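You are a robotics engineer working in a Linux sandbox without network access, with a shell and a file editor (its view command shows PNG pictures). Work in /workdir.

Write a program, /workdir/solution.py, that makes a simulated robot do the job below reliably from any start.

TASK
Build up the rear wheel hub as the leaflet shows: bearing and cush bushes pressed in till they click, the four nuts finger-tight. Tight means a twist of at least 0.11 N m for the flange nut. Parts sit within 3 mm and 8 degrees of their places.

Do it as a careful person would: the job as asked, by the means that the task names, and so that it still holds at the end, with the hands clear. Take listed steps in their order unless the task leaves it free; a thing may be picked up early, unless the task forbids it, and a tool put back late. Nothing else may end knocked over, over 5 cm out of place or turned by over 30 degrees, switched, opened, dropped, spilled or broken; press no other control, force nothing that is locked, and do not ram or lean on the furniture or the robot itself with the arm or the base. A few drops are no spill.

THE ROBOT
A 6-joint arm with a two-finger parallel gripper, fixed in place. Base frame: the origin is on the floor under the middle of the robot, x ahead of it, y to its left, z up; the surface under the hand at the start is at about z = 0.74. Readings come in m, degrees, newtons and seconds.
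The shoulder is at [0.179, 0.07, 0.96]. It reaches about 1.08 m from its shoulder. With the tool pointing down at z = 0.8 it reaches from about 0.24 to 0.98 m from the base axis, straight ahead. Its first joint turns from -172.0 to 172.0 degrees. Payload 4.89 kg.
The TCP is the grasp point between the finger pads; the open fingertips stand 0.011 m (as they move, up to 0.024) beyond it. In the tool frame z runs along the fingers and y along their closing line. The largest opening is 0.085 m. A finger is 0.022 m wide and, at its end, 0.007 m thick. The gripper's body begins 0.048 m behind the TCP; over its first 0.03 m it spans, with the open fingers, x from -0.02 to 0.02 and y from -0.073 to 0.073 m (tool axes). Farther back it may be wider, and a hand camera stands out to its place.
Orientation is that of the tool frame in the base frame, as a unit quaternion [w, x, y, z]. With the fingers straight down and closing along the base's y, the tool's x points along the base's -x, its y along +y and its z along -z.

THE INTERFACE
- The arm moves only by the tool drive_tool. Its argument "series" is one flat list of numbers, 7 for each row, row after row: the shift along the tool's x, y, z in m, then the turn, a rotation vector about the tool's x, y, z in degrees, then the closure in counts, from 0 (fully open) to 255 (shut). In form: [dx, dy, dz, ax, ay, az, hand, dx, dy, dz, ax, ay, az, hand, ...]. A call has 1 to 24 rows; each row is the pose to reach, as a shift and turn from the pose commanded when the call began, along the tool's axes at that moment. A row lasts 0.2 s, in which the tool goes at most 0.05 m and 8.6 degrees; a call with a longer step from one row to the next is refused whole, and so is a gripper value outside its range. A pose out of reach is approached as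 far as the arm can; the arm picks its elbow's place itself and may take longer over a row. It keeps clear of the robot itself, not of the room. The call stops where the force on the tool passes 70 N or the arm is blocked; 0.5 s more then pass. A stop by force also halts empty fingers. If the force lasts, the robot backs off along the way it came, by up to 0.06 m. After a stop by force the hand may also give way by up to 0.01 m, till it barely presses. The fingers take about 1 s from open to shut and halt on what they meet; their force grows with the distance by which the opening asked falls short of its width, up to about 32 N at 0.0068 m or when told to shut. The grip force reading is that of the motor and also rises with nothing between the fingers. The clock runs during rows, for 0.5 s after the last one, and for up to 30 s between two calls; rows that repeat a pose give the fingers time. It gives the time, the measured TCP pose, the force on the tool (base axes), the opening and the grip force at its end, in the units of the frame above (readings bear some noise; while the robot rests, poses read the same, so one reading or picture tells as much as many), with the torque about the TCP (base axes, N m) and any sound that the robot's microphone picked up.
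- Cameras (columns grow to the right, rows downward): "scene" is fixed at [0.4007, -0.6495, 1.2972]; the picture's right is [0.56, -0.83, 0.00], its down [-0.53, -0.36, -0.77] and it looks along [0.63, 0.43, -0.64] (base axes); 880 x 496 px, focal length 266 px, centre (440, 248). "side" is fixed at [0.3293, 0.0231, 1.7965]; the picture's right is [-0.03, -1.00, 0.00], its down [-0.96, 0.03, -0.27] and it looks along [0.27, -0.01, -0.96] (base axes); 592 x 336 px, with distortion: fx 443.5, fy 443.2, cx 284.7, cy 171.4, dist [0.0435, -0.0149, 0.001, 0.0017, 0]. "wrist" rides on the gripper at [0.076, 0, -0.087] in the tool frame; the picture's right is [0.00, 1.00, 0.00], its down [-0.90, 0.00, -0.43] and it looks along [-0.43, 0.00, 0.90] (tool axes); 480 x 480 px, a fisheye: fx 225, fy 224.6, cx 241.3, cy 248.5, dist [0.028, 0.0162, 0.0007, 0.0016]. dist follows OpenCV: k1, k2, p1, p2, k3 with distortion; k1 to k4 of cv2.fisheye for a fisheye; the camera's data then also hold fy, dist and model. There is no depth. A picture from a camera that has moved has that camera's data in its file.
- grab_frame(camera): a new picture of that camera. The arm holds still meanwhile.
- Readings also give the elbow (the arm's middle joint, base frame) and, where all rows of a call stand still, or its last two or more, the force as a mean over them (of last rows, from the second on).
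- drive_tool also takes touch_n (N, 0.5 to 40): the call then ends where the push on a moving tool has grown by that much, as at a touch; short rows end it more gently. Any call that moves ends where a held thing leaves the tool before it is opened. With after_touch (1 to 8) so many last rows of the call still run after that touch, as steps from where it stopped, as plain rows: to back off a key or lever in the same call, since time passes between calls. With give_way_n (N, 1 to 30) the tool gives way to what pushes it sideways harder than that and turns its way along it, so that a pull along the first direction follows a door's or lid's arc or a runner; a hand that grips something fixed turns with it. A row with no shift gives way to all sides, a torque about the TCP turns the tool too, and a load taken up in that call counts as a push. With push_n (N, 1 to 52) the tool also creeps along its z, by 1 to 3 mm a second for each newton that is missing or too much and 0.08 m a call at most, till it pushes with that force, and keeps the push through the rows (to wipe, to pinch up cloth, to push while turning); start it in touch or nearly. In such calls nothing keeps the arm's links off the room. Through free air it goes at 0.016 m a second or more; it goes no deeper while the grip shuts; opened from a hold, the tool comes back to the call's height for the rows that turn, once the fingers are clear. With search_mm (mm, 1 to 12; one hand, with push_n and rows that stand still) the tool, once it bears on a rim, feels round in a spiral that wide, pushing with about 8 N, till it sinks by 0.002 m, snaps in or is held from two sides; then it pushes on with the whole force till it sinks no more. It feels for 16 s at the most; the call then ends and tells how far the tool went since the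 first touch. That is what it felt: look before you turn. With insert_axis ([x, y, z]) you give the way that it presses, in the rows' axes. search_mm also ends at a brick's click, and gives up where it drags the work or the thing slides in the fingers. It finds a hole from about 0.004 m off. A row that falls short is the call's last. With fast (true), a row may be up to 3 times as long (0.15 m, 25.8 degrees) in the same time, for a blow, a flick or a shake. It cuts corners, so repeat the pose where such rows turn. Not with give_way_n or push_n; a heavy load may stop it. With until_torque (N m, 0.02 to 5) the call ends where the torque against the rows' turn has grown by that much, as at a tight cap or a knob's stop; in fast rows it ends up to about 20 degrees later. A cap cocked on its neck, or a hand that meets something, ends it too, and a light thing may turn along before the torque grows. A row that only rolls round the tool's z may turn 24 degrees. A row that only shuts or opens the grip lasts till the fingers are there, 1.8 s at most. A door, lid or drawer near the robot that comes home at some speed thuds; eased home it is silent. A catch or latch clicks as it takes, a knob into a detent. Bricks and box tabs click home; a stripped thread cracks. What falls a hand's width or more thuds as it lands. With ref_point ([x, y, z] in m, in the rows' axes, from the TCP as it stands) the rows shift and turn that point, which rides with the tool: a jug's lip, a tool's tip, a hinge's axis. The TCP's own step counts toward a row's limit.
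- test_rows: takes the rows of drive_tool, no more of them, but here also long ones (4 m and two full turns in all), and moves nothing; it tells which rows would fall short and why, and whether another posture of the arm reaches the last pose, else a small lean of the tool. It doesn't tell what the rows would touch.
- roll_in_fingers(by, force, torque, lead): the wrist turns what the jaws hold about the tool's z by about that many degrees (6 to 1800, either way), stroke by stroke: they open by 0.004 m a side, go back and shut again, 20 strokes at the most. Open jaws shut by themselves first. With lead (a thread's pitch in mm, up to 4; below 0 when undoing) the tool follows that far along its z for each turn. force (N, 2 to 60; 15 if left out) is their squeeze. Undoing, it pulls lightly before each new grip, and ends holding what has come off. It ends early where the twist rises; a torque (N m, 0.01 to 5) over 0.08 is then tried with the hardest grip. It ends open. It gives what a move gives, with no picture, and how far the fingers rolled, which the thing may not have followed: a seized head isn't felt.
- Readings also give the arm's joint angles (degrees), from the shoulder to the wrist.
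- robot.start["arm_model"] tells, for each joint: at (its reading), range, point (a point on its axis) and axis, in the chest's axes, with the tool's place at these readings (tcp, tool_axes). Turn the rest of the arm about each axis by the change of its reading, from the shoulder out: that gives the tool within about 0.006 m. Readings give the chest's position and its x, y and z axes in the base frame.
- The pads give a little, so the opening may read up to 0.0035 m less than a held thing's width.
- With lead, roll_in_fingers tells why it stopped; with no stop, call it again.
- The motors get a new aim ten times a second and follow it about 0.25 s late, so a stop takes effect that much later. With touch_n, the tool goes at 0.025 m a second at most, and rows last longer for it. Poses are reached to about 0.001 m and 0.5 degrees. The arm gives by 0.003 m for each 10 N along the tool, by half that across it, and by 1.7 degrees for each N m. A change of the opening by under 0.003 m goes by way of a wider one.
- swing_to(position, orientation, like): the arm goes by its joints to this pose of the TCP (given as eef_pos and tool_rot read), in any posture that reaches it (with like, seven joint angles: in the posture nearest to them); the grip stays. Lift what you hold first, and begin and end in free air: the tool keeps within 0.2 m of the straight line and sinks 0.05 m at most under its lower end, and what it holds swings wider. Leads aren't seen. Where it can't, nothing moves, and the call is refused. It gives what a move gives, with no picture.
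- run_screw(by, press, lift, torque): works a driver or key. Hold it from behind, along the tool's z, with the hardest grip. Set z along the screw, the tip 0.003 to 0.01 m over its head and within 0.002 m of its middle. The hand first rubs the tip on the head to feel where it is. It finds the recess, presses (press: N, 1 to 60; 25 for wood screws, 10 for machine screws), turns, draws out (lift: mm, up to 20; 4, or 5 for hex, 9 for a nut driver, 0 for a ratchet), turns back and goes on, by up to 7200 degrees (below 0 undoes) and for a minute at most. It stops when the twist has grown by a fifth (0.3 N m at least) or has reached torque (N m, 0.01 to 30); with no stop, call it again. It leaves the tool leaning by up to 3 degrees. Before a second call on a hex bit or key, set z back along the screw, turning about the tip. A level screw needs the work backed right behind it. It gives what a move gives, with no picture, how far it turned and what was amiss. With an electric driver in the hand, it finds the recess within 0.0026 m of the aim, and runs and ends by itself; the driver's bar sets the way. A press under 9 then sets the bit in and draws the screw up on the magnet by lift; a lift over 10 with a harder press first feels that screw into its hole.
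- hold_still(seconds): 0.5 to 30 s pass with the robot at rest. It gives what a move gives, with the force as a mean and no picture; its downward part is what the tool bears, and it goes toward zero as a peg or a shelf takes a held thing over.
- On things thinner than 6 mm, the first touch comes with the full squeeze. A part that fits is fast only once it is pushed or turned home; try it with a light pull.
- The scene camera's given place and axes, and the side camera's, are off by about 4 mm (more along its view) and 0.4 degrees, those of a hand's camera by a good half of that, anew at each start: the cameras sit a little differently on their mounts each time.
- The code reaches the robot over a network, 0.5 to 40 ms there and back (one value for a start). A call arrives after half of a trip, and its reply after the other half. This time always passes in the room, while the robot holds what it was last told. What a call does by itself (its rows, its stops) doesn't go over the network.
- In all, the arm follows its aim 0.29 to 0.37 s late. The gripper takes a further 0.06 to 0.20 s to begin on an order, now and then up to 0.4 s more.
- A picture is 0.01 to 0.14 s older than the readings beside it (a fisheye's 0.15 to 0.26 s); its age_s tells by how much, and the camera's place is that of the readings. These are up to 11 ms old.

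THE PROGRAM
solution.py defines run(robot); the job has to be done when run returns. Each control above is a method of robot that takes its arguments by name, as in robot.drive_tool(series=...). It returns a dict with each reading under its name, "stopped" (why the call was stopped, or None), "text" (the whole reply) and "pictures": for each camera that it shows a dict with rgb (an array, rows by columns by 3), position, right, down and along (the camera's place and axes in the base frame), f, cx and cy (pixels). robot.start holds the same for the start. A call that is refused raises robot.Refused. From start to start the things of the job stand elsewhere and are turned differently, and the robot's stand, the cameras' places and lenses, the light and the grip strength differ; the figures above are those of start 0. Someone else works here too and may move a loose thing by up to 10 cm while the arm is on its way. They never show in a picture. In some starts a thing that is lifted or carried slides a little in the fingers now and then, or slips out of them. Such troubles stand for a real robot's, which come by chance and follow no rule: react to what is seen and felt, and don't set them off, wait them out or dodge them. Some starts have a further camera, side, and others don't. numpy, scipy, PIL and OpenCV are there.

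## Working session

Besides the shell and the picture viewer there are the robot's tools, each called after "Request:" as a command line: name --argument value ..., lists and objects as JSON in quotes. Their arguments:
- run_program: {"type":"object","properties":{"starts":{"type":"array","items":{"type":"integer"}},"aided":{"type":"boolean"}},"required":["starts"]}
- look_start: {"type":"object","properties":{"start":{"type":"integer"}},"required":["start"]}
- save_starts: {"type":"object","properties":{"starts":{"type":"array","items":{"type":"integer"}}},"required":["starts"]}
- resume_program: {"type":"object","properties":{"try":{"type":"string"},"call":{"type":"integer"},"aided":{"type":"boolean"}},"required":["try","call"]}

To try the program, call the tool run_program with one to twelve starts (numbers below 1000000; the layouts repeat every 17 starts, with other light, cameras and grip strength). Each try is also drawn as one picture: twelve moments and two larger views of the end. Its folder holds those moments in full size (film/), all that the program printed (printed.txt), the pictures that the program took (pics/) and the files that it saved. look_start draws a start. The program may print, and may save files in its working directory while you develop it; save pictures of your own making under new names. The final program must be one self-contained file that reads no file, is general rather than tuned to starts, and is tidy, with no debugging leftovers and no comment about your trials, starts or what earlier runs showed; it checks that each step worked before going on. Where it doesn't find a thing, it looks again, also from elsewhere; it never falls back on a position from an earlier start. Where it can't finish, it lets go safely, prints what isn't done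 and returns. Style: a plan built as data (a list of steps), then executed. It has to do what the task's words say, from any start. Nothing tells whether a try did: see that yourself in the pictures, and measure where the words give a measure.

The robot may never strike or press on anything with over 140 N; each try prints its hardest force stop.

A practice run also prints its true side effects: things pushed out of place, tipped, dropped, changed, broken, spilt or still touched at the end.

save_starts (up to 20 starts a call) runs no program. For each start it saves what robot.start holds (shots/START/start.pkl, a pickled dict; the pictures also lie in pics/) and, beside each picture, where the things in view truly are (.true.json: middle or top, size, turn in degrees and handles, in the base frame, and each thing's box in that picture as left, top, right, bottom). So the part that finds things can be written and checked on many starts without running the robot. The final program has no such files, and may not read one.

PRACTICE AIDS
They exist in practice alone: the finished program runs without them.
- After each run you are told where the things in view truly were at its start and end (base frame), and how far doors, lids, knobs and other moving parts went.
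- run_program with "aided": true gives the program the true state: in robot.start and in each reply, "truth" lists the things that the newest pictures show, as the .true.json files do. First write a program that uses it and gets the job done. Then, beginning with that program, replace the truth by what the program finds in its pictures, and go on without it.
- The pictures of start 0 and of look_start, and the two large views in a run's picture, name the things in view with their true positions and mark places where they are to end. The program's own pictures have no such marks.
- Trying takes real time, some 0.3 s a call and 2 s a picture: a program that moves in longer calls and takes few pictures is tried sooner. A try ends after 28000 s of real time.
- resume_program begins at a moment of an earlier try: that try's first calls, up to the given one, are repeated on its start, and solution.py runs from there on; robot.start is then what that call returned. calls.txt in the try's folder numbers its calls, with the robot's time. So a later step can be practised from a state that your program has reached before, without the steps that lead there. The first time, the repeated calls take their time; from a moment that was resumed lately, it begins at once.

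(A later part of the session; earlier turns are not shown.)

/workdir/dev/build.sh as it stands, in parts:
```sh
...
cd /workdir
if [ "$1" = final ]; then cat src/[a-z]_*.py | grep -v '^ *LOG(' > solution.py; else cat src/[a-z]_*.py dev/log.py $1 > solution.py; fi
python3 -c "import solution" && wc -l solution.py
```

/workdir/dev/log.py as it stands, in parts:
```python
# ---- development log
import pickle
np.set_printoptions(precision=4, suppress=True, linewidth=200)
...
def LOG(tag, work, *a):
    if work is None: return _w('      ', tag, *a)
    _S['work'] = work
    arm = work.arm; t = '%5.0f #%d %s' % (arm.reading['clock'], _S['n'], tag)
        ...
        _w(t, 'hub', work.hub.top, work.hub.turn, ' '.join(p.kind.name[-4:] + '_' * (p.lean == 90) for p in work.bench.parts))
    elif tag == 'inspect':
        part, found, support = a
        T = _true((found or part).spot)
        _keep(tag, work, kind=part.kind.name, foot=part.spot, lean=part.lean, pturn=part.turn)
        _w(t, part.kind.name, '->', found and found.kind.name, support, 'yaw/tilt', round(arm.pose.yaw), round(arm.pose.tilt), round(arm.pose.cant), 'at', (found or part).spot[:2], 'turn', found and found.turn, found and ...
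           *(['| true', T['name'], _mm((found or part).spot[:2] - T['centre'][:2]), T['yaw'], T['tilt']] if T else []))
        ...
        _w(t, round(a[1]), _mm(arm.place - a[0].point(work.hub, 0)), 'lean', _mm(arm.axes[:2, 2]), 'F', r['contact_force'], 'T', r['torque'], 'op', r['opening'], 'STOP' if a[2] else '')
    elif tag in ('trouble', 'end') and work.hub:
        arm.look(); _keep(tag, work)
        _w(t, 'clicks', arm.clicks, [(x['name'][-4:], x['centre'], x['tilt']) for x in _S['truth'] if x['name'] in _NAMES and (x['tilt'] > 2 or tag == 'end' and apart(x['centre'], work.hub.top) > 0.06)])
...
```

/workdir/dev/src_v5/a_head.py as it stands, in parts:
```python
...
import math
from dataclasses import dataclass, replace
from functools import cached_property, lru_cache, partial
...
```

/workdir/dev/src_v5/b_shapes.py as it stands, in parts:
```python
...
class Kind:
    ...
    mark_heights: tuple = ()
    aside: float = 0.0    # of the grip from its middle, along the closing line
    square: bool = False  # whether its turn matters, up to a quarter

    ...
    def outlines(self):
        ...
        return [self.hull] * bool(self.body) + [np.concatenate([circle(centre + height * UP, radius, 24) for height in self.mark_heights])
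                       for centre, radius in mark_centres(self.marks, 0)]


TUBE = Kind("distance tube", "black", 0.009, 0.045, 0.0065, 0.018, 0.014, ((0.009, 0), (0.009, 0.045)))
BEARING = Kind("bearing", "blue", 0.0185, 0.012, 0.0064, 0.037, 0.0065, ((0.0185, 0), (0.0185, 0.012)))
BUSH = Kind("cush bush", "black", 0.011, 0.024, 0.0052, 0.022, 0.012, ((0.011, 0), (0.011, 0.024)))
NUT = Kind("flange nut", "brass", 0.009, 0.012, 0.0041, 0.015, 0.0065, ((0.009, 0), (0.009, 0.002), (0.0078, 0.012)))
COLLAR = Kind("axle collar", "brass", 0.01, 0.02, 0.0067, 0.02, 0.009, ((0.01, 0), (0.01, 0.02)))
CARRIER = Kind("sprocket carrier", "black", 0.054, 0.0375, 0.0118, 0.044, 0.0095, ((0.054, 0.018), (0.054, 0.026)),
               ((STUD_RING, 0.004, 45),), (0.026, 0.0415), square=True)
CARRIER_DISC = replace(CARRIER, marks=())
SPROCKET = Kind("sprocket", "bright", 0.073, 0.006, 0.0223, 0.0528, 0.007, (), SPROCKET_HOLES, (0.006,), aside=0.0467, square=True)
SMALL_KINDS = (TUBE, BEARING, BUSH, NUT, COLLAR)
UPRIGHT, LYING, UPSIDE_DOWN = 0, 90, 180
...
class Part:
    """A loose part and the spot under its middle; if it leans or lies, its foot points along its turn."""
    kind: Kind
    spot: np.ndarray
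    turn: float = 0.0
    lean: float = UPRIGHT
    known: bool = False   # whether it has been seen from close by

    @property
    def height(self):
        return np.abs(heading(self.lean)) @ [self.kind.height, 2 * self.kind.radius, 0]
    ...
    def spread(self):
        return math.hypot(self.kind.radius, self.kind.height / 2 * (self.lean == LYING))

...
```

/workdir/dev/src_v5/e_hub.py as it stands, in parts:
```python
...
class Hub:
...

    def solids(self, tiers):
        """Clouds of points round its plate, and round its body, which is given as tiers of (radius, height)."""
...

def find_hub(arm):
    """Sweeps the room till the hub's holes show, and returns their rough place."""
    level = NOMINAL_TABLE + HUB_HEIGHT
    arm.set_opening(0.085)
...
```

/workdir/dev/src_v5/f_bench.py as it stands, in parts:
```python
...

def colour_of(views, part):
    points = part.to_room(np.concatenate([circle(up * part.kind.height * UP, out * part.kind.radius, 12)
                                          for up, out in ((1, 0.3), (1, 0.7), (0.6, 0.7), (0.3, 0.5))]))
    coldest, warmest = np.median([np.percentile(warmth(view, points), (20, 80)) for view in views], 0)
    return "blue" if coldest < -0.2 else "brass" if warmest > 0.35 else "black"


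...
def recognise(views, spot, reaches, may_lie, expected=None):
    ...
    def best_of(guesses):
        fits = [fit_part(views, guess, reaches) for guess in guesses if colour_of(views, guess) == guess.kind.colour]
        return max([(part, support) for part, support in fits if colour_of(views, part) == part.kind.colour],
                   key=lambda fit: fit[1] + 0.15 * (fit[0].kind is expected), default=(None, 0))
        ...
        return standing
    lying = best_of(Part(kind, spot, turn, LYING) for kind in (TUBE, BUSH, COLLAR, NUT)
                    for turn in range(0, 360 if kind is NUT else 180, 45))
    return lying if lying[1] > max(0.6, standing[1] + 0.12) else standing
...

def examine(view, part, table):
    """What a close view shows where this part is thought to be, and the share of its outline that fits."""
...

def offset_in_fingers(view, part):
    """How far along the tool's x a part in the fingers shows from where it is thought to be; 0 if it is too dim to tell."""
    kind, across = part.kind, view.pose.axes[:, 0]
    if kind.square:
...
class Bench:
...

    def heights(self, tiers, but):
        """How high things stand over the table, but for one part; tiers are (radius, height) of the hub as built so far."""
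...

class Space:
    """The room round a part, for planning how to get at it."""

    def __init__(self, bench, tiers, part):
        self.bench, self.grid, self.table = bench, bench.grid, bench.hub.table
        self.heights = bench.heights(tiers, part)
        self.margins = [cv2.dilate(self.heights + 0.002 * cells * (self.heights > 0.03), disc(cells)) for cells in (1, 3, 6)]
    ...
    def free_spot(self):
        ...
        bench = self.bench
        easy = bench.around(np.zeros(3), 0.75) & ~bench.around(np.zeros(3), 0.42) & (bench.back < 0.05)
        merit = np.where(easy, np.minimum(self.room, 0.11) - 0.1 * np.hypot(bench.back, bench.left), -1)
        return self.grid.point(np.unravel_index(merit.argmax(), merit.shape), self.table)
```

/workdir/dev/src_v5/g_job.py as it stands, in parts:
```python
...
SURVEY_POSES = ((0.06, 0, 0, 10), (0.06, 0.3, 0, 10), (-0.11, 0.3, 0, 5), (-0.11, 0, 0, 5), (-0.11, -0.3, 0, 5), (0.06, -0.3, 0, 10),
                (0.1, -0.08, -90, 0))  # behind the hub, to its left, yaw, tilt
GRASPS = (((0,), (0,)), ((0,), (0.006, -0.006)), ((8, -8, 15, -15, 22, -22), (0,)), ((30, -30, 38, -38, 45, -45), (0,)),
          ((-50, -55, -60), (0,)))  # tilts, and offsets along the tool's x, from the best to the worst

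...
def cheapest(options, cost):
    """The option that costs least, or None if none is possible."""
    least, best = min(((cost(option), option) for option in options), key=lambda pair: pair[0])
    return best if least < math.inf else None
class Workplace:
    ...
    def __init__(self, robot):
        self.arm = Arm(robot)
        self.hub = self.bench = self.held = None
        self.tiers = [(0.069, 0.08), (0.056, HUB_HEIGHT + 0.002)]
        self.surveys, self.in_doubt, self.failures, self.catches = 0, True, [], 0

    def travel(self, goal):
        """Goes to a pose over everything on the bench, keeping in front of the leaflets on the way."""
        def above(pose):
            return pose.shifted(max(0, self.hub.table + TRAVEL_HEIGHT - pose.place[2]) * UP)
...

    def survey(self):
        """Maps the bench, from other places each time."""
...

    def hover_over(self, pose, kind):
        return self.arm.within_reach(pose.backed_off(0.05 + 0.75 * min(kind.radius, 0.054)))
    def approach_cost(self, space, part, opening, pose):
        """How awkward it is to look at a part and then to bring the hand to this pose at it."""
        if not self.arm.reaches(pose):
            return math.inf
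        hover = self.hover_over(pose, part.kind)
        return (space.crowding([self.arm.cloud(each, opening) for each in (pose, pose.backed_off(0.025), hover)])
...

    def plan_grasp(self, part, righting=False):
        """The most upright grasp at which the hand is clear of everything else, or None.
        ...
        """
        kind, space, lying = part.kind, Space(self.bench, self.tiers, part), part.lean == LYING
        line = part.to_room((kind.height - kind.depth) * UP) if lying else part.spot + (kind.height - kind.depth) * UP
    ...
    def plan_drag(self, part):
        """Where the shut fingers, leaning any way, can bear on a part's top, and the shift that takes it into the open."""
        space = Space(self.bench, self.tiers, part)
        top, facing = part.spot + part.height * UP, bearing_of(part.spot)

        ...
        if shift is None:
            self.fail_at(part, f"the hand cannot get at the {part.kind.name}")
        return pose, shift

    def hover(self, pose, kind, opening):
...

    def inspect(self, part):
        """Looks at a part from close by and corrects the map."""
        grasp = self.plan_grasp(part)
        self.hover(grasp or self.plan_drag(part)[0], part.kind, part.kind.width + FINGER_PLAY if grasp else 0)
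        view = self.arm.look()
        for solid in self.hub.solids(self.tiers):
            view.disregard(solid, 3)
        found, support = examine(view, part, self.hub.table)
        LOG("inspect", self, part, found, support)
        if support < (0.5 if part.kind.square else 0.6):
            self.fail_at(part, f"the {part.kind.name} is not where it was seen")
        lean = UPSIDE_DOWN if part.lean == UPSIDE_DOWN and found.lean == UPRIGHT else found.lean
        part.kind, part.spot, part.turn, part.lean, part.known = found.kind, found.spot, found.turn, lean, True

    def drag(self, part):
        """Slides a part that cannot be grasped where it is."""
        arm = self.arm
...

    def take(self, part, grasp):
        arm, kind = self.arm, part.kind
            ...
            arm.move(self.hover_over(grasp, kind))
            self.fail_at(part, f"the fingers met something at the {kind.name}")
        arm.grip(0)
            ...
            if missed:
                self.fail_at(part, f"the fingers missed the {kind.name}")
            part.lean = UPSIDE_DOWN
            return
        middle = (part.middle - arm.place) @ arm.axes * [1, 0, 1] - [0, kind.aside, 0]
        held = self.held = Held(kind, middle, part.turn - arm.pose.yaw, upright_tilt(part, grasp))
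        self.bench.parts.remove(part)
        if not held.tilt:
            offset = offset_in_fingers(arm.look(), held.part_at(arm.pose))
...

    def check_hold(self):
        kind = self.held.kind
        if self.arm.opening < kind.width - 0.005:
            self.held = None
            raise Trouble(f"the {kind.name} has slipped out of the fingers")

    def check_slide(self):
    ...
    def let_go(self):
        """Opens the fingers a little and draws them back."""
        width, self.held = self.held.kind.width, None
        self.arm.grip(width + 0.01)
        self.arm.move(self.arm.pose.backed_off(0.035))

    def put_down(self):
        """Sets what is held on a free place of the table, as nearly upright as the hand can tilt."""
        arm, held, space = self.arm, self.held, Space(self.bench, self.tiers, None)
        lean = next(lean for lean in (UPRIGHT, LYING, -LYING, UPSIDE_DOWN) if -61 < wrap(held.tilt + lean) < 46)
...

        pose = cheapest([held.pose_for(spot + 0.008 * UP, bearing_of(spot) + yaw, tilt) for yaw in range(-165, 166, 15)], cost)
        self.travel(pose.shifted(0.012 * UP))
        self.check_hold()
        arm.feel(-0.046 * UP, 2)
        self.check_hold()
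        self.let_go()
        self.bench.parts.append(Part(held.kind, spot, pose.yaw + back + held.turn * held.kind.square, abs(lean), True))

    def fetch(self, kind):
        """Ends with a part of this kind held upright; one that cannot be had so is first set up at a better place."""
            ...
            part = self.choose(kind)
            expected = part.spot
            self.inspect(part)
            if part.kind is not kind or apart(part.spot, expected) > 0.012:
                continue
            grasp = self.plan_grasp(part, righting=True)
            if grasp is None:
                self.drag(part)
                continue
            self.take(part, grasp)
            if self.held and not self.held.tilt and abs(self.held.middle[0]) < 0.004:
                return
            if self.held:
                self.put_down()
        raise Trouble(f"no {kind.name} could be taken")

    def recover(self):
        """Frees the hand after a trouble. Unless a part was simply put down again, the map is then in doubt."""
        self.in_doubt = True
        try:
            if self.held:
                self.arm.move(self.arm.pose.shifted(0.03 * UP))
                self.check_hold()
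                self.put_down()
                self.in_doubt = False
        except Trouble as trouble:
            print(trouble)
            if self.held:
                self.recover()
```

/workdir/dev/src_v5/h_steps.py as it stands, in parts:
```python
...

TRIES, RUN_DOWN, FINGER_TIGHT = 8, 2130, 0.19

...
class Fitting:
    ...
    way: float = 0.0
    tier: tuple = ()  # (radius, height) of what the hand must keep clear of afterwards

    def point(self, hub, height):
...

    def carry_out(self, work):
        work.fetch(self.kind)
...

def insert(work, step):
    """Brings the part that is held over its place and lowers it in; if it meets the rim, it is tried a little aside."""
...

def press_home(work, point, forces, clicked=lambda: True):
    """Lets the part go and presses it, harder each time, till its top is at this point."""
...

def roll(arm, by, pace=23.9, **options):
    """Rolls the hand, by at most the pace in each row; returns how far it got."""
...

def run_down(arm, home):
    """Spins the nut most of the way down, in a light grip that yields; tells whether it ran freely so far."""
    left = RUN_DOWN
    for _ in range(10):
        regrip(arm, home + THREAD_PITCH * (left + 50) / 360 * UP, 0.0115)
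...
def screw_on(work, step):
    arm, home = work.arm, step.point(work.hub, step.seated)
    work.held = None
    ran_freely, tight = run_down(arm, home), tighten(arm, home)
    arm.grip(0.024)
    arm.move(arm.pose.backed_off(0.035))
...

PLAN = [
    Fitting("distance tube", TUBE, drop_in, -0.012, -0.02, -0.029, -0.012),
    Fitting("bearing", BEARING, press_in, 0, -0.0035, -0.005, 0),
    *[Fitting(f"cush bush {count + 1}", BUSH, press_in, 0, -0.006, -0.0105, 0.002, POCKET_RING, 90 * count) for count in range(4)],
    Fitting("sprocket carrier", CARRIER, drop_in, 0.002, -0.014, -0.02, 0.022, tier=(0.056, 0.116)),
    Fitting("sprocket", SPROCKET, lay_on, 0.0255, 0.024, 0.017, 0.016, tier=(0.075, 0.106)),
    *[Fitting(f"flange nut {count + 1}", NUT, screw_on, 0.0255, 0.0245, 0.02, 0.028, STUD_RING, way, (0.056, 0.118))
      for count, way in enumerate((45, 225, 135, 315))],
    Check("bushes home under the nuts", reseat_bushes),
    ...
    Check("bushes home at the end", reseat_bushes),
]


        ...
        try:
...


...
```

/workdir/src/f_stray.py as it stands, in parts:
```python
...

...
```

```bash
cd /workdir; cat > /tmp/e1.py <<'EOF'
import sys; sys.path[:0]=['dev','.']
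from ed import *
sub('a_head.py','from dataclasses import dataclass, replace','from contextlib import contextmanager\nfrom dataclasses import dataclass, replace')
# shapes
sub('b_shapes.py','''    aside: float = 0.0    # of the grip from its middle, along the closing line
''','''    relief: tuple = ()    # round marks, each with the height to which it stands
    aside: float = 0.0    # of the grip from its middle, along the closing line
    face: float = 0.0     # how far from its middle its top can be felt
''')
sub('b_shapes.py','''                       for centre, radius in mark_centres(self.marks, 0)]

''','''                       for centre, radius in mark_centres(self.marks, 0)]

    def columns(self, foot, turn):
        """(middle of its top, radius) of each round column that it fills, standing there."""
        return [(foot + centre + height * UP, radius) for *mark, height in self.relief or [(0, self.radius, 0, self.height)]
                for centre, radius in mark_centres([mark], turn)]

''')
sub('b_shapes.py','''((STUD_RING, 0.004, 45),), (0.026, 0.0415), square=True)''','''((STUD_RING, 0.004, 45),), (0.026, 0.0415),
               ((0, 0.054, 0, 0.026), (0, 0.022, 0, 0.0375), (STUD_RING, 0.004, 45, 0.0415)), square=True)''')
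sub('b_shapes.py','''(0.006,), aside=0.0467, square=True)''','''(0.006,),
                aside=0.0467, face=0.033, square=True)''')
sub('b_shapes.py','''self.kind.height / 2 * (self.lean == LYING))''','''self.kind.height / 2 * bool(self.lean % 180))''')
# hub
sub('e_hub.py','''    @property
    def table(self):''','''    def __post_init__(self):
        self.columns = [(self.spot(0, 0, 0.06), 0.069), (self.top, 0.056)]

    @property
    def table(self):''')
cut('e_hub.py','    def solids(self, tiers):','\n\ndef find_hub','''    def solids(self):
        """Clouds of points round its plate, and round its body as built so far."""
        plate = [self.spot(back, left, height) for back in np.linspace(-PLATE_HALF, PLATE_HALF, 9)
                 for left in np.linspace(-PLATE_HALF, PLATE_HALF, 9) for height in (0, PLATE_HEIGHT)]
        return plate, np.concatenate([circle(top, radius) for top, radius in self.columns + [(self.spot(0, 0, 0), 0.069)]])

    def in_sight(self, view, points):
        """Whether its broad columns leave these points in view."""
        free = np.ones(points.shape[:-1], bool)
        for top, radius in self.columns:
            if radius > 0.05:
                share = (top[2] - points[..., 2:]) / (view.place[2] - points[..., 2:])
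                free &= (share[..., 0] < 0) | (np.linalg.norm(points + share * (view.place - points) - top, axis=-1) > radius)
        return free

    def resting_levels(self, points, reach):
        """The lowest and the highest level at which something of this reach can rest over each of these points."""
        away = np.linalg.norm((points - self.top)[..., :2], axis=-1)
        lowest = self.table + PLATE_HEIGHT * (np.abs(self.offsets(points)).max(0) < PLATE_HALF - 0.003)
        highest = np.full(away.shape, self.table + PLATE_HEIGHT)
        for top, radius in self.columns:
            beyond = np.linalg.norm((points - top)[..., :2], axis=-1) - radius
            np.maximum(lowest, top[2] - np.where(away < 0.05, 0.025, 0.006), out=lowest, where=beyond < -0.002)
            np.maximum(highest, top[2], out=highest, where=beyond < reach)
        return lowest - 0.003, highest + 0.003
''')
# bench
sub('f_bench.py','''        return max([(part, support) for part, support in fits if colour_of(views, part) == part.kind.colour],''','''        return max([(part, support) for part, support in fits if has_colour(views, part)],''')
sub('f_bench.py','''for guess in guesses if colour_of(views, guess) == guess.kind.colour]''','''for guess in guesses if has_colour(views, guess)]''')
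sub('f_bench.py','def colour_of(views, part):\n','def has_colour(views, part):\n    """Whether the colour of its kind shows on a part; a bearing on its rim may show no blue."""\n')
sub('f_bench.py','''    return "blue" if coldest < -0.2 else "brass" if warmest > 0.35 else "black"
''','''    colour = "blue" if coldest < -0.2 else "brass" if warmest > 0.35 else "black"
    return colour == part.kind.colour or (colour == "black" and part.kind is BEARING and part.lean == LYING)
''')
sub('f_bench.py','''for kind in (TUBE, BUSH, COLLAR, NUT)
                    for turn in''','''for kind in SMALL_KINDS for turn in''')
cut('f_bench.py','def examine(','\n\ndef offset_in_fingers','''def examine(views, part, table):
    """What close views show where this part is thought to be, and the share of its outline that fits."""
    reaches = (8, 3, 2)
    if part.kind is SPROCKET:
        return find_sprocket(views, Grid(part.spot, 0.085, 0.001), table, reaches[1:])
    if part.kind is CARRIER:
        spot = fit_part(views, Part(CARRIER_DISC, part.spot), reaches)[0].spot
        return fit_part(views, Part(CARRIER, spot, turn_of_carrier(views[-1], spot)), reaches[1:])
    found, support = recognise(views, part.spot, reaches, True, part.kind)
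    if found and found.kind is BEARING and found.lean == UPRIGHT and not has_seal(views[-1], found.spot):
        return None, 0
    return found, support
''')
cut('f_bench.py','    def heights(self, tiers, but):','\n\nclass Space','''    def add_stray(self, stray):
        """Enters a fallen part, in place of whatever the map had made of it."""
        self.parts = [part for part in self.parts if part.kind.square != stray.kind.square or apart(part.spot, stray.spot) > 0.015] + [stray]
        near = self.around(stray.spot, stray.spread + 0.04) & ~self.plate
        np.minimum(self.low, np.clip(stray.spot[2] - self.hub.table, 0, 0.01), out=self.low, where=near)

    def heights(self, but):
        """How high things stand over the table, but for one part."""
        heights = np.maximum(self.low, self.tall)
        parts = [(part.spot + (part.height + 0.004) * UP, part.spread + 0.002) for part in self.parts if part is not but]
        for top, radius in self.hub.columns + parts:
            np.maximum(heights, top[2] - self.hub.table, out=heights, where=self.around(top, radius))
        return heights
''')
sub('f_bench.py','def __init__(self, bench, tiers, part):','def __init__(self, bench, part):')
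sub('f_bench.py','bench.heights(tiers, part)','bench.heights(part)')
cut('f_bench.py','        easy = bench.around','        return self.grid.point(np.unravel','''        away = np.linalg.norm(bench.points[..., :2], axis=-1)
        merit = np.minimum(self.room, 0.11) - 0.1 * np.hypot(bench.back, bench.left) - 0.3 * np.maximum(0.52 - away, 0)
        merit[(away > 0.75) | (away < 0.42) | (bench.back > 0.05)] = -1
''')
# strays
cut('f_stray.py','def in_sight(','def window(','')
cut('f_stray.py','def newcomers(',None,'''def newcomers(earlier, views, kind, hub):
    """Parts of this kind, in any attitude, that show in the views and not in the earlier ones; the clearest first."""
    images = [news(*pair, kind, hub.top) for pair in zip(earlier, views)]
    grid, random = Grid(hub.top, 0.32, 0.004, hub.turn), np.random.default_rng(0)
    lowest, highest = hub.resting_levels(grid.points(0), 0.3 * kind.radius)
    points = np.array([grid.points(hub.table + height) for height in np.arange(0.006, 0.135, 0.006)])
    possible = (points[..., 2] > lowest + 0.006) & (points[..., 2] < highest + max(kind.radius, kind.height / 2))
    seen = [possible & hub.in_sight(view, points + 0.006 * UP) for view in views]
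    pixels = [view.project(points) for view in views]

    def placed(values):
        """The part with this middle and this axis."""
        foot = values[3:] * -np.sign(values[5])
        part = Part(kind, values[:3], bearing_of(foot), math.degrees(math.acos(-foot[2])))
        return replace(part, spot=part.spot - part.height / 2 * UP)

    def windows(part):
        return [window(view, image, part) for view, image in zip(views, images) if hub.in_sight(view, part.middle + 0.006 * UP)]

    def merit(values):
        part, cell = placed(values), grid.cells(values[:3])
        if part.to_room(kind.hull)[:, 2].min() < lowest[cell] or part.spot[2] > highest[cell] or apart(values, middle) > 0.006 + kind.radius:
            return -math.inf
        return sum(np.sum(image * cover) for image, cover in windows(part))

    for _ in range(3):
        rough = sum(values_at(cv2.GaussianBlur(image.clip(-0.1), (0, 0), 400 * kind.radius), where) * free
                    for image, where, free in zip(images, pixels, seen))
        middle = points[np.unravel_index(rough.argmax(), rough.shape)]
        tries = np.hstack([random.normal(middle, 0.003 + 0.15 * kind.radius, (200, 3)), random.normal(size=(200, 3))])
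        for spread in np.geomspace(0.6, 0.04, 14):
            tries[:, 3:] /= np.linalg.norm(tries[:, 3:], axis=1, keepdims=True)
            best = np.array(sorted(tries, key=merit)[-8:])
            tries = np.vstack([best, random.normal(np.repeat(best, 8, 0), spread * np.repeat([0.003 + 0.2 * kind.radius, 0.7], 3))])
        part = placed(best[-1])
        support = sum(np.sum(image * cover) / (np.sum(cover) + 1) for image, cover in windows(part))
        LOG("newcomer", None, part, support, hub)
        if support < 0.55:
            return
        yield part
        for image, cover in windows(part):
            image[:] = np.minimum(image, 0)
''')
# job
sub('g_job.py','''                (0.1, -0.08, -90, 0))  # behind the hub, to its left, yaw, tilt
''','''                (0.1, -0.08, -90, 0))  # behind the hub, to its left, yaw, tilt
LOOKOUTS = ((0.09, 0.06, -65, 0), (-0.03, 0.05, -20, 0), (-0.03, -0.05, 20, 0), (0.09, -0.06, 65, 0))
''')
sub('g_job.py','''    kind: Kind
    middle: np.ndarray
    turn: float
''','''    kind: Kind
    width: float
    middle: np.ndarray
    turn: float
''')
sub('g_job.py','''    least, best = min(((cost(option), option) for option in options), key=lambda pair: pair[0])''','''    least, best = min(((cost(option), option) for option in options), key=lambda pair: pair[0], default=(math.inf, None))''')
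cut('g_job.py','        self.hub = self.bench = self.held = None','    def travel','''        self.hub = self.bench = self.held = None
        self.surveys, self.failures, self.catches = 0, [], 0
        self.in_doubt = True   # whether the map needs making anew
        self.astray = False    # whether a part has been taken up and neither fitted nor put down
        self.earlier = None    # views of the hub from before the present step

''')
cut('g_job.py','    def survey(self):','    def hover_over','''    def views_from(self, poses, height, aside=0.0):
        self.arm.set_opening(0.085)
        views = []
        for back, left, yaw, tilt in poses:
            self.travel(Pose(self.hub.spot(back, left + aside, height), self.hub.turn + yaw, tilt))
            views.append(self.arm.look())
            LOG("view", self, height)
        return views

    def look_round_hub(self):
        return self.views_from(LOOKOUTS, 0.2)

    def survey(self):
        """Maps the bench if the map is in doubt, from other places each time."""
        if self.in_doubt:
            self.bench = Bench(self.hub, self.views_from(SURVEY_POSES, 0.28, (0, 0.06, -0.06)[self.surveys % 3]), self.bench)
            self.surveys, self.in_doubt = self.surveys + 1, False
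            LOG("survey", self)

    def failed_yaws(self, part):
        return [yaw for spot, yaw in self.failures if apart(spot, part.spot) < 0.015]

    def note_failure(self, part):
        self.failures.append((part.spot, self.arm.pose.yaw))

    @contextmanager
    def working_at(self, part):
        """Notes what fails here, so that the next try comes from another side."""
        try:
            yield
        except Trouble:
            self.note_failure(part)
            raise

    def choose(self, kind):
        """The likeliest part of this kind; the farther along the bench a thing lies, the likelier it is of another kit."""
        def doubt(part):
            if part.kind is kind:
                mistaken = -0.5 * part.known
            elif kind.square or part.kind.square or (part.kind.colour == "brass") != (kind.colour == "brass"):
                return math.inf
            else:
                mistaken = 0.3 * part.known + 0.3 * (part.kind.colour != kind.colour) + {TUBE: 0.25, BUSH: 0.12}.get(kind, 0)
            aside = abs(self.hub.offsets(part.spot)[1])
            return aside + 0.5 * (aside > 0.42) + mistaken + 0.1 * len(self.failed_yaws(part))

        self.survey()
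        part = cheapest(self.bench.parts, doubt)
        if part is None:
            raise Trouble(f"no {kind.name} is to be seen")
        return part

''')
cut('g_job.py','        if not self.arm.reaches(pose):\n            return math.inf\n        hover =','    def plan_grasp','''        failed = sum(max(0, 1 - abs(pose.yaw - yaw) / 50) for yaw in self.failed_yaws(part))
        if failed > 1.7 or not self.arm.reaches(pose):
            return math.inf
        hover = self.hover_over(pose, part.kind)
        return (space.crowding([self.arm.cloud(each, opening) for each in (pose, pose.backed_off(0.025), hover)])
                + space.poor_sight(part, hover) + 3 * failed
                + math.hypot(pose.tilt, pose.cant) / 15 + abs(pose.yaw - self.hub.turn) / 600
                + min(abs(pose.yaw - self.arm.pose.yaw), 20) / 100)

''')
sub('g_job.py','Space(self.bench, self.tiers, part), part.lean == LYING','Space(self.bench, part), part.lean == LYING')
sub('g_job.py','        space = Space(self.bench, self.tiers, part)\n','        space = Space(self.bench, part)\n')
sub('g_job.py','''            self.fail_at(part, f"the hand cannot get at the {part.kind.name}")
        return pose, shift
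''','''            raise Trouble(f"the hand cannot get at the {part.kind.name}")
        return pose, shift

    def plan_side_view(self, part, grasp, opening):
        """A pose from over which a part shows from another side than from over this grasp, or None."""
        space = Space(self.bench, part)

        def cost(pose):
            hover = self.hover_over(pose, part.kind)
            if not self.arm.reaches(hover):
                return math.inf
            return (space.crowding([self.arm.cloud(hover, opening)]) + space.poor_sight(part, hover)
                    + abs(abs(pose.yaw - grasp.yaw) - 80) / 100 + 10 * pose.place[2] + abs(pose.yaw - self.hub.turn) / 600)

        return cheapest([Pose(part.middle + rise * UP, grasp.yaw + side * turn)
                         for rise in (0, 0.03) for side in (1, -1) for turn in (50, 65, 80, 95, 110)], cost)

    def plan_rescue(self, stray):
        """A grasp and an opening for a part whose attitude is known only roughly; a flat part is taken along its axis."""
        kind, space = stray.kind, Space(self.bench, stray)
        yaws = bearing_of(stray.spot) + np.arange(-180, 181, 15)
        if kind.square:
            line = stray.to_room((kind.height - kind.depth) * UP)
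            choices = [[(Pose.leaning(line, yaw, stray.turn, stray.lean), 0) for yaw in yaws]]
        else:
            choices = [[(Pose(stray.middle + rise * UP, yaw, tilt), offset) for yaw in yaws for tilt in tilts for offset in offsets
                        for rise in np.arange(-0.002, stray.height / 2 - 0.002, max(0.003, stray.height / 8))] for tilts, offsets in GRASPS]

        def opening(pose):
            width = np.ptp(stray.to_room(kind.hull) @ pose.axes[:, 1])
            return round(kind.width + 0.012 if kind.square else width + FINGER_PLAY, 3)

        def cost(pose):
            return self.approach_cost(space, stray, opening(pose), pose) + 60 * opening(pose) + 100 * (not kind.square) * pose.place[2]

        for choice in choices:
            grasp = cheapest([pose.shifted(pose.axes @ [offset, kind.aside, -fingertip(kind.width)]) for pose, offset in choice], cost)
            if grasp:
                return grasp, opening(grasp)
        raise Trouble(f"the hand cannot get at the fallen {kind.name}")
''')
cut('g_job.py','    def inspect(self, part):','        lean = UPSIDE_DOWN if','''    def inspect(self, part):
        """Looks at a part from close by, a small one from two sides, and corrects the map."""
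        grasp = self.plan_grasp(part)
        pose, opening = (grasp, part.kind.width + FINGER_PLAY) if grasp else (self.plan_drag(part)[0], 0)
        views = []
        for each in filter(None, (not part.kind.square and self.plan_side_view(part, pose, opening), pose)):
            self.hover(each, part.kind, opening)
            views.append(self.arm.look())
            LOG("view", self, 0)
            for solid in self.hub.solids():
                views[-1].disregard(solid, 3)
        found, support = examine(views, part, self.hub.table)
        LOG("inspect", self, part, found, support, len(views))
        if support < (0.5 if part.kind.square else 0.6):
            raise Trouble(f"the {part.kind.name} is not where it was seen")
''')
sub('g_job.py','self.fail_at(part, f"the fingers met something','raise Trouble(f"the fingers met something')
sub('g_job.py','self.fail_at(part, f"the fingers missed','raise Trouble(f"the fingers missed')
sub('g_job.py','''        middle = (part.middle - arm.place) @ arm.axes * [1, 0, 1] - [0, kind.aside, 0]
        held = self.held = Held(kind, middle, part.turn - arm.pose.yaw, upright_tilt(part, grasp))
        self.bench.parts.remove(part)
''','''        held = self.hold(part, kind.width, upright_tilt(part, grasp))
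''')
sub('g_job.py','''    def take(self, part, grasp):''','''    def hold(self, part, width, tilt):
        """Counts a part as being in the fingers."""
        arm = self.arm
        middle = (part.middle - arm.place) @ arm.axes * [1, 0, 1] - [0, part.kind.aside, 0]
        self.held, self.astray = Held(part.kind, width, middle, part.turn - arm.pose.yaw, tilt), True
        self.bench.parts.remove(part)
        return self.held

    def take(self, part, grasp):''')
sub('g_job.py','''    def check_hold(self):
        kind = self.held.kind
        if self.arm.opening < kind.width - 0.005:
            self.held = None
            raise Trouble(f"the {kind.name} has slipped out of the fingers")
''','''    def rescue(self, stray):
        """Takes a part from wherever it has fallen, and sets it on the open table."""
        arm, kind = self.arm, stray.kind
        self.bench.add_stray(stray)
        grasp, opening = self.plan_rescue(stray)
        self.hover(grasp, kind, opening)
        arm.move(grasp.backed_off(0.03))
        arm.feel(grasp.place - arm.place, 3, 0.002)
        LOG("rescue", self, grasp, opening)
        arm.grip(0)
        least = 0.9 * kind.width if kind.square else 0.007
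        if arm.opening < least or arm.feel(-0.03 * grasp.axes[:, 2], 20, 0.002) or arm.opening < least:
            raise Trouble(f"the fallen {kind.name} could not be lifted")
        self.hold(stray, least + 0.003, 0 if kind.square else grasp.tilt)
        self.put_down()
        self.in_doubt = True

    def on_map(self, part):
        """Whether a part that has fallen is on the map, standing or lying on the table, and can be fetched as any other."""
        kind = part.kind
        plain = part.lean < 12 if kind.square else part.spot[2] < self.hub.table + 0.012
        return plain and len(self.failed_yaws(part)) < 3 and any(
            apart(other.spot, part.spot) < 0.018 and (other.kind is kind or not (kind.square or other.kind.square)) for other in self.bench.parts)

    def check_hold(self):
        held = self.held
        if self.arm.opening < held.width - 0.005:
            self.held = None
            raise Trouble(f"the {held.kind.name} has slipped out of the fingers")
''')
sub('g_job.py','''        width, self.held = self.held.kind.width, None
        self.arm.grip(width + 0.01)
''','''        self.held = None
        self.arm.grip(self.arm.opening + 0.012)
''')
sub('g_job.py','Space(self.bench, self.tiers, None)','Space(self.bench, None)')
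sub('g_job.py','''for yaw in range(-165, 166, 15)], cost)
        self.travel''','''for yaw in range(-165, 166, 15)], cost)
        if pose is None:
            raise Trouble(f"there is no place to put the {held.kind.name} down")
        self.travel''')
sub('g_job.py','''held.turn * held.kind.square, abs(lean), True))
''','''held.turn * held.kind.square, abs(lean), True))
        self.astray = False
''')
cut('g_job.py','            expected = part.spot\n','            if self.held and not','''            expected = part.spot
            with self.working_at(part):
                self.inspect(part)
                if part.kind is not kind:
                    self.note_failure(part)
                if part.kind is not kind or apart(part.spot, expected) > 0.012:
                    continue
                grasp = self.plan_grasp(part, righting=True)
                if grasp is None:
                    self.drag(part)
                else:
                    self.take(part, grasp)
''')
cut('g_job.py','    def recover(self):',None,'''    def recover(self):
        """Frees the hand after a trouble. Unless a part was simply put down again, the map is then in doubt."""
        self.in_doubt = True
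        for _ in range(4):
            try:
                if not self.held:
                    return self.let_go()
                self.arm.move(self.arm.pose.shifted(0.03 * UP))
                self.check_hold()
                self.put_down()
                self.in_doubt = False
                return
            except Trouble as trouble:
                print(f"While freeing the hand: {trouble}")
        raise Stuck("the hand cannot be freed")
''')
# steps
sub('h_steps.py','TRIES, RUN_DOWN, FINGER_TIGHT = 8,','TRIES, RUN_DOWN, FINGER_TIGHT = 14,')
sub('h_steps.py','''    tier: tuple = ()  # (radius, height) of what the hand must keep clear of afterwards
''','')
cut('h_steps.py','    def carry_out(self, work):','def insert(','''    def face(self, hub, side=1):
        """Where the part's top can be felt when it is home."""
        return self.point(hub, self.seated) + side * self.kind.face * heading(hub.turn + 90)

    def carry_out(self, work):
        work.earlier = work.earlier or work.look_round_hub()
        if not (work.astray and track_down(work, self)):
            work.fetch(self.kind)
            insert(work, self)
        self.finish(work, self)
        work.hub.columns += self.kind.columns(self.point(work.hub, self.seated - self.kind.height), work.hub.turn)
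        work.astray, work.earlier, work.failures = False, None, []


@dataclass(frozen=True)
class Chore:
    """A step that prepares the work or makes sure of it."""
    name: str
    carry_out: Callable


def locate_hub(work):
    work.hub = measure_hub(work.arm, find_hub(work.arm))


def stand_clear(work):
    work.arm.set_opening(0.085)
    work.travel(Pose(work.hub.spot(-0.1, 0, 0.25), work.hub.turn))


def track_down(work, step):
    """Looks for a part that has left the hand. Tells whether it is in its place; from elsewhere it is brought to the table."""
    hub, kind, place = work.hub, step.kind, step.point(work.hub, step.seated)
    left_there = apart(work.arm.place, place) < 0.02
    views = work.look_round_hub()
    work.survey()
    found = list(newcomers(work.earlier, views, kind, hub))
    stray = next((part for part in found if not work.on_map(part)), None)
    if apart(stray.spot, place) < 0.005 and not work.failed_yaws(stray) if stray else left_there and not found:
        work.travel(Pose(step.face(hub) + 0.07 * UP, hub.turn))
        if -0.0015 < press(work, step.face(hub), 2) < min(step.entered + kind.height - step.seated, 0.0125):
            work.note_failure(Part(kind, place))
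            return True
    if stray:
        with work.working_at(stray):
            work.rescue(stray)
    return False


''')
cut('h_steps.py','def press_home(','def roll(','''def press_home(work, step, forces, clicked=lambda: True):
    """Lets the part go and presses it, harder each time, till its top is where it belongs."""
    if work.held:
        work.let_go()
    for force in forces:
        excess = press(work, step.face(work.hub), force)
        if excess < -0.0015:
            raise Trouble("it is not at its place")
        if excess < 0.0012 and clicked():
            return
    raise Trouble("it does not go home")


def drop_in(work, step):
    press_home(work, step, (4, 12, 25))


def lay_on(work, step):
    """For a part with an open middle, which is felt on either side."""
    drop_in(work, step)
    if abs(press(work, step.face(work.hub, -1), 4)) > 0.0015:
        raise Trouble("it does not lie flat")


def press_in(work, step):
    arm = work.arm
    enough = min(arm.clicks, work.catches) + 1
    press_home(work, step, (12, 25, 38), lambda: arm.clicks >= enough)
    work.catches += 1


''')
sub('h_steps.py','''def run_down(arm, home):
    """Spins the nut most of the way down, in a light grip that yields; tells whether it ran freely so far."""
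    left = RUN_DOWN
''','''def run_down(arm, home, left):
    """Spins the nut down by so many degrees, in a light grip that yields; tells whether it ran freely so far."""
''')
sub('h_steps.py','''    work.held = None
    ran_freely, tight = run_down(arm, home), tighten(arm, home)
''','''    left = RUN_DOWN if work.held else np.clip(360 * press(work, home, 2) / THREAD_PITCH - 120, 1, RUN_DOWN)
    work.held = None
    ran_freely, tight = run_down(arm, home, left), tighten(arm, home)
''')
cut('h_steps.py','PLAN = [',None,'''PLAN = [
    Chore("finding the hub", locate_hub),
    Fitting("distance tube", TUBE, drop_in, -0.012, -0.02, -0.029, -0.012),
    Fitting("bearing", BEARING, press_in, 0, -0.0035, -0.005, 0),
    *[Fitting(f"cush bush {count + 1}", BUSH, press_in, 0, -0.006, -0.0105, 0.002, POCKET_RING, 90 * count) for count in range(4)],
    Fitting("sprocket carrier", CARRIER, drop_in, 0.002, -0.014, -0.02, 0.022),
    Fitting("sprocket", SPROCKET, lay_on, 0.0255, 0.024, 0.017, 0.016),
    *[Fitting(f"flange nut {count + 1}", NUT, screw_on, 0.0255, 0.0245, 0.02, 0.028, STUD_RING, way)
      for count, way in enumerate((45, 225, 135, 315))],
    Chore("bushes home under the nuts", reseat_bushes),
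    Fitting("axle collar", COLLAR, drop_in, 0.0215, 0.016, 0.011, 0.034),
    Chore("bushes home at the end", reseat_bushes),
]


def persist(work, step):
    """Carries a step out, with fresh tries after troubles and after pictures that make no sense."""
    for _ in range(TRIES):
        try:
            return step.carry_out(work)
        except (Trouble, ValueError, cv2.error) as trouble:
            print(f"{step.name}: {trouble}")
            LOG("trouble", work)
            work.recover()
    raise Stuck("too many tries have failed")


def run(robot):
    work, left = Workplace(robot), list(PLAN)
    LOG("begin", work)
    try:
        while left:
            persist(work, left[0])
            left.pop(0)
    except Stuck as reason:
        print(f"Stopped at {left[0].name}: {reason}. Not done: {', '.join(step.name for step in left)}.")
    if work.hub and not work.held:
        with suppress(Stuck):
            persist(work, Chore("standing clear", stand_clear))
    LOG("end", work)
''')
sub('a_head.py','import contextmanager','import contextmanager, suppress')
EOF
python3 /tmp/e1.py && dev/build.sh; grep -n "tiers\|fail_at\|colour_of" src/*; python3 - <<'EOF'
import json,glob
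for f in sorted(glob.glob('/workdir/shots/*/pics/*scene*.true.json'))[:6]:
    T=json.load(open(f)); T=T if isinstance(T,list) else T.get('things',T)
    print(f.split('/')[3], [t['name'] for t in T if not any(k in t['name'] for k in ('cush','flange nut'))], sum('cush' in t['name'] for t in T), sum('flange nut' in t['name'] for t in T))
EOF
```

```text
1665 solution.py
0 ['distance tube', 'sprocket carrier', 'bright drive sprocket', 'axle collar', 'wheel bearing', 'red-ringed bright gear', 'blue-ringed bright gear'] 4 4
1 ['distance tube', 'sprocket carrier', 'bright drive sprocket', 'axle collar', 'wheel bearing', 'sprocket board'] 4 4
10 ['distance tube', 'sprocket carrier', 'bright drive sprocket', 'axle collar', 'wheel bearing', 'red-ringed bright gear', 'yellow-ringed dark gear', 'blue-ringed dark gear'] 4 4
11 ['distance tube', 'sprocket carrier', 'bright drive sprocket', 'axle collar', 'wheel bearing'] 4 4
12 ['distance tube', 'sprocket carrier', 'bright drive sprocket', 'axle collar', 'wheel bearing', 'sprocket board'] 4 4
13 ['distance tube', 'sprocket carrier', 'bright drive sprocket', 'axle collar', 'wheel bearing', 'indicator bulb', 'stop lamp bulb', 'sprocket board'] 4 4
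```

```bash
cd /workdir; cat > /tmp/e2.py <<'EOF'
import sys; sys.path[:0]=['dev','.']
from ed import *
sub('g_job.py','0.3 * (part.kind.colour != kind.colour) + {TUBE: 0.25, BUSH: 0.12}.get(kind, 0)','0.45 * (part.kind.colour != kind.colour) + {TUBE: 0.4, BUSH: 0.12}.get(kind, 0)')
sub('dev/log.py','''    if work is None: return _w('      ', tag, *a)
''','''    if tag == 'newcomer':
        p, sup, hub = a; T = _true(p.middle)
        return _w('      ', tag, p.kind.name, _mm(hub.offsets(p.middle)), _mm(p.middle[2] - hub.table), 'lean', round(p.lean), 'support', sup, *(['| true', T['name'], _mm(p.middle - T['centre']), T['tilt']] if T and sup > 0.3 else []))
    if work is None: return _w('      ', tag, *a)
''')
sub('dev/log.py','''    elif tag == 'inspect':
        part, found, support = a
        T = _true((found or part).spot)
        _keep(tag, work, kind=part.kind.name, foot=part.spot, lean=part.lean, pturn=part.turn)
        _w(t, part.kind.name,''','''    elif tag == 'view':
        _keep(tag, work, height=a[0], columns=list(work.hub.columns))
    elif tag == 'rescue':
        _w(t, 'yaw/tilt/cant', a[0].angles.round(), 'opening', a[1], 'short', _mm(arm.place - a[0].place))
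    elif tag == 'inspect':
        part, found, support, n = a
        T = _true((found or part).spot)
        _keep(tag, work, kind=part.kind.name, foot=part.spot, lean=part.lean, pturn=part.turn, n=n)
        _w(t, n, part.kind.name,''')
sub('dev/log.py',"    elif tag in ('trouble', 'end') and work.hub:","""    elif tag in ('trouble', 'end') and work.hub:
        if tag == 'trouble' and isinstance(sys.exc_info()[1], (ValueError, cv2.error)): _w('PRINT', traceback.format_exc())""")
sub('dev/log.py','import pickle','import pickle, sys, traceback')
EOF
python3 /tmp/e2.py; cat > dev/x5.py <<'EOF'

# ---- development: lets parts fall on the way, to practise the recovery
_X = dict(rng=None, armed=False, seen=set())
DROP_SHARE, LATE = 0.4, 0.4
_drive = Arm.drive
def _dropping(self, steps, **options):
    steps = list(steps); work = _S.get('work'); rng = _X['rng']
    if _X['armed'] and work.held and not options and len(steps) > 3 and (len(steps) < 22 or rng.random() < 0.5):
        _X['armed'] = False
        k = int(rng.integers(max(0, len(steps) - 6), len(steps))) if rng.random() < LATE else int(rng.integers(0, len(steps)))
        wide = 255 * (1 - (self.opening + 0.012) / 0.085)
        self.call('drive_tool', series=[float(x) for i, s in enumerate(steps[:k + 2]) for x in (*s, wide if i >= k else 255)])
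        self.grip(self.opening + 0.01); self.call('hold_still', seconds=0.6)
        _w('      FORCED'); _drop(work)
        self.grip(0)
        self.reading['stopped'] = 'forced drop'
        return 'forced drop'
    return _drive(self, steps, **options)
Arm.drive = _dropping
_insert = insert
def insert(work, step):
    if _X['rng'] is None: _X['rng'] = np.random.default_rng(int(work.arm.robot.start['pictures']['wrist']['rgb'].sum()))
    _X['armed'] = step.name not in _X['seen'] and _X['rng'].random() < DROP_SHARE
    _X['seen'].add(step.name)
    try: _insert(work, step)
    finally: _X['armed'] = False
EOF
dev/build.sh dev/x5.py
```

```text
1699 solution.py
```

Request:
run_program --starts '[17,18]' --aided true

```text
start 17: the program ran to its end; ended at 2091 s after 987 calls; force stops 0; side effects: none; picture: runs/046_start17/film.png
truly, at the start (base frame, m): distance tube middle [0.573, 0.119, 0.762], turned 179.0 degrees; sprocket carrier middle [0.508, -0.167, 0.761], turned 142.0 degrees; bright drive sprocket middle [0.653, 0.279, 0.757], turned -101.0 degrees; axle collar middle [0.8, 0.02, 0.75], turned -29.0 degrees; wheel bearing middle [0.532, -0.003, 0.746], turned 23.0 degrees; cush bush middle [0.632, -0.287, 0.752], turned 141.0 degrees; cush bush middle [0.639, -0.094, 0.752], turned -60.0 degrees; cush bush middle [0.538, -0.29, 0.752], turned 73.0 degrees; cush bush middle [0.687, -0.324, 0.752], turned 177.0 degrees; flange nut middle [0.796, 0.221, 0.746], turned 138.0 degrees; flange nut middle [0.824, 0.332, 0.746], turned 76.0 degrees; flange nut middle [0.854, 0.273, 0.746], turned -118.0 degrees; flange nut middle [0.719, -0.157, 0.746], turned -147.0 degrees; sprocket board middle [0.653, 0.279, 0.747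], turned -101.0 degrees
truly, at the end (base frame, m): distance tube middle [0.66, 0.03, 0.793], turned 50.0 degrees; sprocket carrier middle [0.66, 0.03, 0.833], turned 179.0 degrees; bright drive sprocket middle [0.661, 0.031, 0.841], turned 179.0 degrees; axle collar middle [0.66, 0.03, 0.852], turned -82.0 degrees; wheel bearing middle [0.66, 0.03, 0.822], turned 19.0 degrees; cush bush middle [0.66, 0.067, 0.818], turned 93.0 degrees; cush bush middle [0.697, 0.03, 0.818], turned -127.0 degrees; cush bush middle [0.623, 0.03, 0.818], turned 4.0 degrees; cush bush middle [0.66, -0.007, 0.818], turned -24.0 degrees; flange nut middle [0.629, 0.0, 0.85], turned 78.0 degrees; flange nut middle [0.69, -0.001, 0.85], turned 0.0 degrees; flange nut middle [0.63, 0.061, 0.85], turned 128.0 degrees; flange nut middle [0.691, 0.06, 0.85], turned 158.0 degrees; sprocket board middle [0.653, 0.279, 0.747], turned -101.0 degrees; hub leaflet middle [0.941, 0.03, 0.873], turned -90.0 degrees
distance tube: the arm was stopped: forced drop
While freeing the hand: the distance tube has slipped out of the fingers
cush bush 2: the cush bush is not where it was seen
cush bush 4: the arm was stopped: forced drop
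While freeing the hand: the cush bush has slipped out of the fingers
cush bush 4: the fallen cush bush could not be lifted
sprocket: the arm was stopped: forced drop
While freeing the hand: the sprocket has slipped out of the fingers
flange nut 2: the arm was stopped: forced drop
While freeing the hand: the flange nut has slipped out of the fingers
flange nut 2: the fallen flange nut could not be lifted

start 18: the program ran to its end; ended at 1680 s after 705 calls; force stops 0; side effects: none; picture: runs/046_start18/film.png
truly, at the start (base frame, m): distance tube middle [0.345, -0.835, 0.762], turned -142.0 degrees; sprocket carrier middle [0.39, -0.728, 0.761], turned -157.0 degrees; bright drive sprocket middle [0.546, -0.267, 0.757], turned -147.0 degrees; axle collar middle [0.593, -0.592, 0.75], turned 72.0 degrees; wheel bearing middle [0.626, -0.554, 0.746], turned -49.0 degrees; cush bush middle [0.232, -0.407, 0.752], turned -166.0 degrees; cush bush middle [0.261, -0.569, 0.752], turned -154.0 degrees; cush bush middle [0.347, -0.605, 0.752], turned 66.0 degrees; cush bush middle [0.336, -0.509, 0.752], turned -43.0 degrees; flange nut middle [0.778, -0.259, 0.746], turned -86.0 degrees; flange nut middle [0.608, -0.463, 0.746], turned -24.0 degrees; flange nut middle [0.366, -0.43, 0.746], turned -46.0 degrees; flange nut middle [0.658, -0.42, 0.746], turned -58.0 degrees; sprocket board middle [0.546, -0.267, 0.747], turned -147.0 degrees; indicator bulb middle [0.75, -0.007, 0.762], turned -135.0 degrees
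truly, at the end (base frame, m): distance tube middle [0.488, -0.517, 0.793], turned -73.0 degrees; sprocket carrier middle [0.39, -0.728, 0.761], turned -157.0 degrees; bright drive sprocket middle [0.546, -0.267, 0.757], turned -147.0 degrees; axle collar middle [0.593, -0.592, 0.75], turned 72.0 degrees; wheel bearing middle [0.488, -0.516, 0.822], turned 30.0 degrees; cush bush middle [0.514, -0.542, 0.818], turned -60.0 degrees; cush bush middle [0.462, -0.49, 0.818], turned -64.0 degrees; cush bush middle [0.514, -0.49, 0.818], turned 152.0 degrees; cush bush middle [0.519, -0.619, 0.751], turned 174.0 degrees; flange nut middle [0.778, -0.259, 0.746], turned -86.0 degrees; flange nut middle [0.608, -0.463, 0.746], turned -24.0 degrees; flange nut middle [0.366, -0.43, 0.746], turned -46.0 degrees; flange nut middle [0.658, -0.42, 0.746], turned -58.0 degrees; sprocket board middle [0.546, -0.267, 0.747], turned -147.0 degrees; hub leaflet middle [0.666, -0.731, 0.873], turned -135.0 degrees
distance tube: it does not go in
bearing: the arm was stopped: forced drop
While freeing the hand: the bearing has slipped out of the fingers
cush bush 1: the arm was stopped: forced drop
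While freeing the hand: the cush bush has slipped out of the fingers
cush bush 1: the hand cannot get at the cush bush
cush bush 2: the hand cannot get at the cush bush
cush bush 2: the hand cannot get at the cush bush
cush bush 2: the arm was stopped: forced drop
While freeing the hand: the cush bush has slipped out of the fingers
cush bush 3: the hand cannot get at the cush bush
cush bush 3: the hand cannot get at the cush bush
cush bush 4: the cush bush is not where it was seen
cush bush 4: the hand cannot get at the cush bush
cush bush 4: the hand cannot get at the cush bush
cush bush 4: the hand cannot get at the cush bush
cush bush 4: the hand cannot get at the cush bush
cush bush 4: the hand cannot get at the cush bush
cush bush 4: the hand cannot get at the cush bush
cush bush 4: the hand cannot get at the cush bush
cush bush 4: the hand cannot get at the cush bush
cush bush 4: the hand cannot get at the cush bush
cush bush 4: the hand cannot get at the cush bush
cush bush 4: the cush bush is not where it was seen
cush bush 4: the hand cannot get at the cush bush
cush bush 4: the hand cannot get at the cush bush
Stopped at cush bush 4: too many tries have failed. Not done: cush bush 4, sprocket carrier, sprocket, flange nut 1, flange nut 2, flange nut 3, flange nut 4, bushes home under the nuts, axle collar, bushes home at the end.
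```

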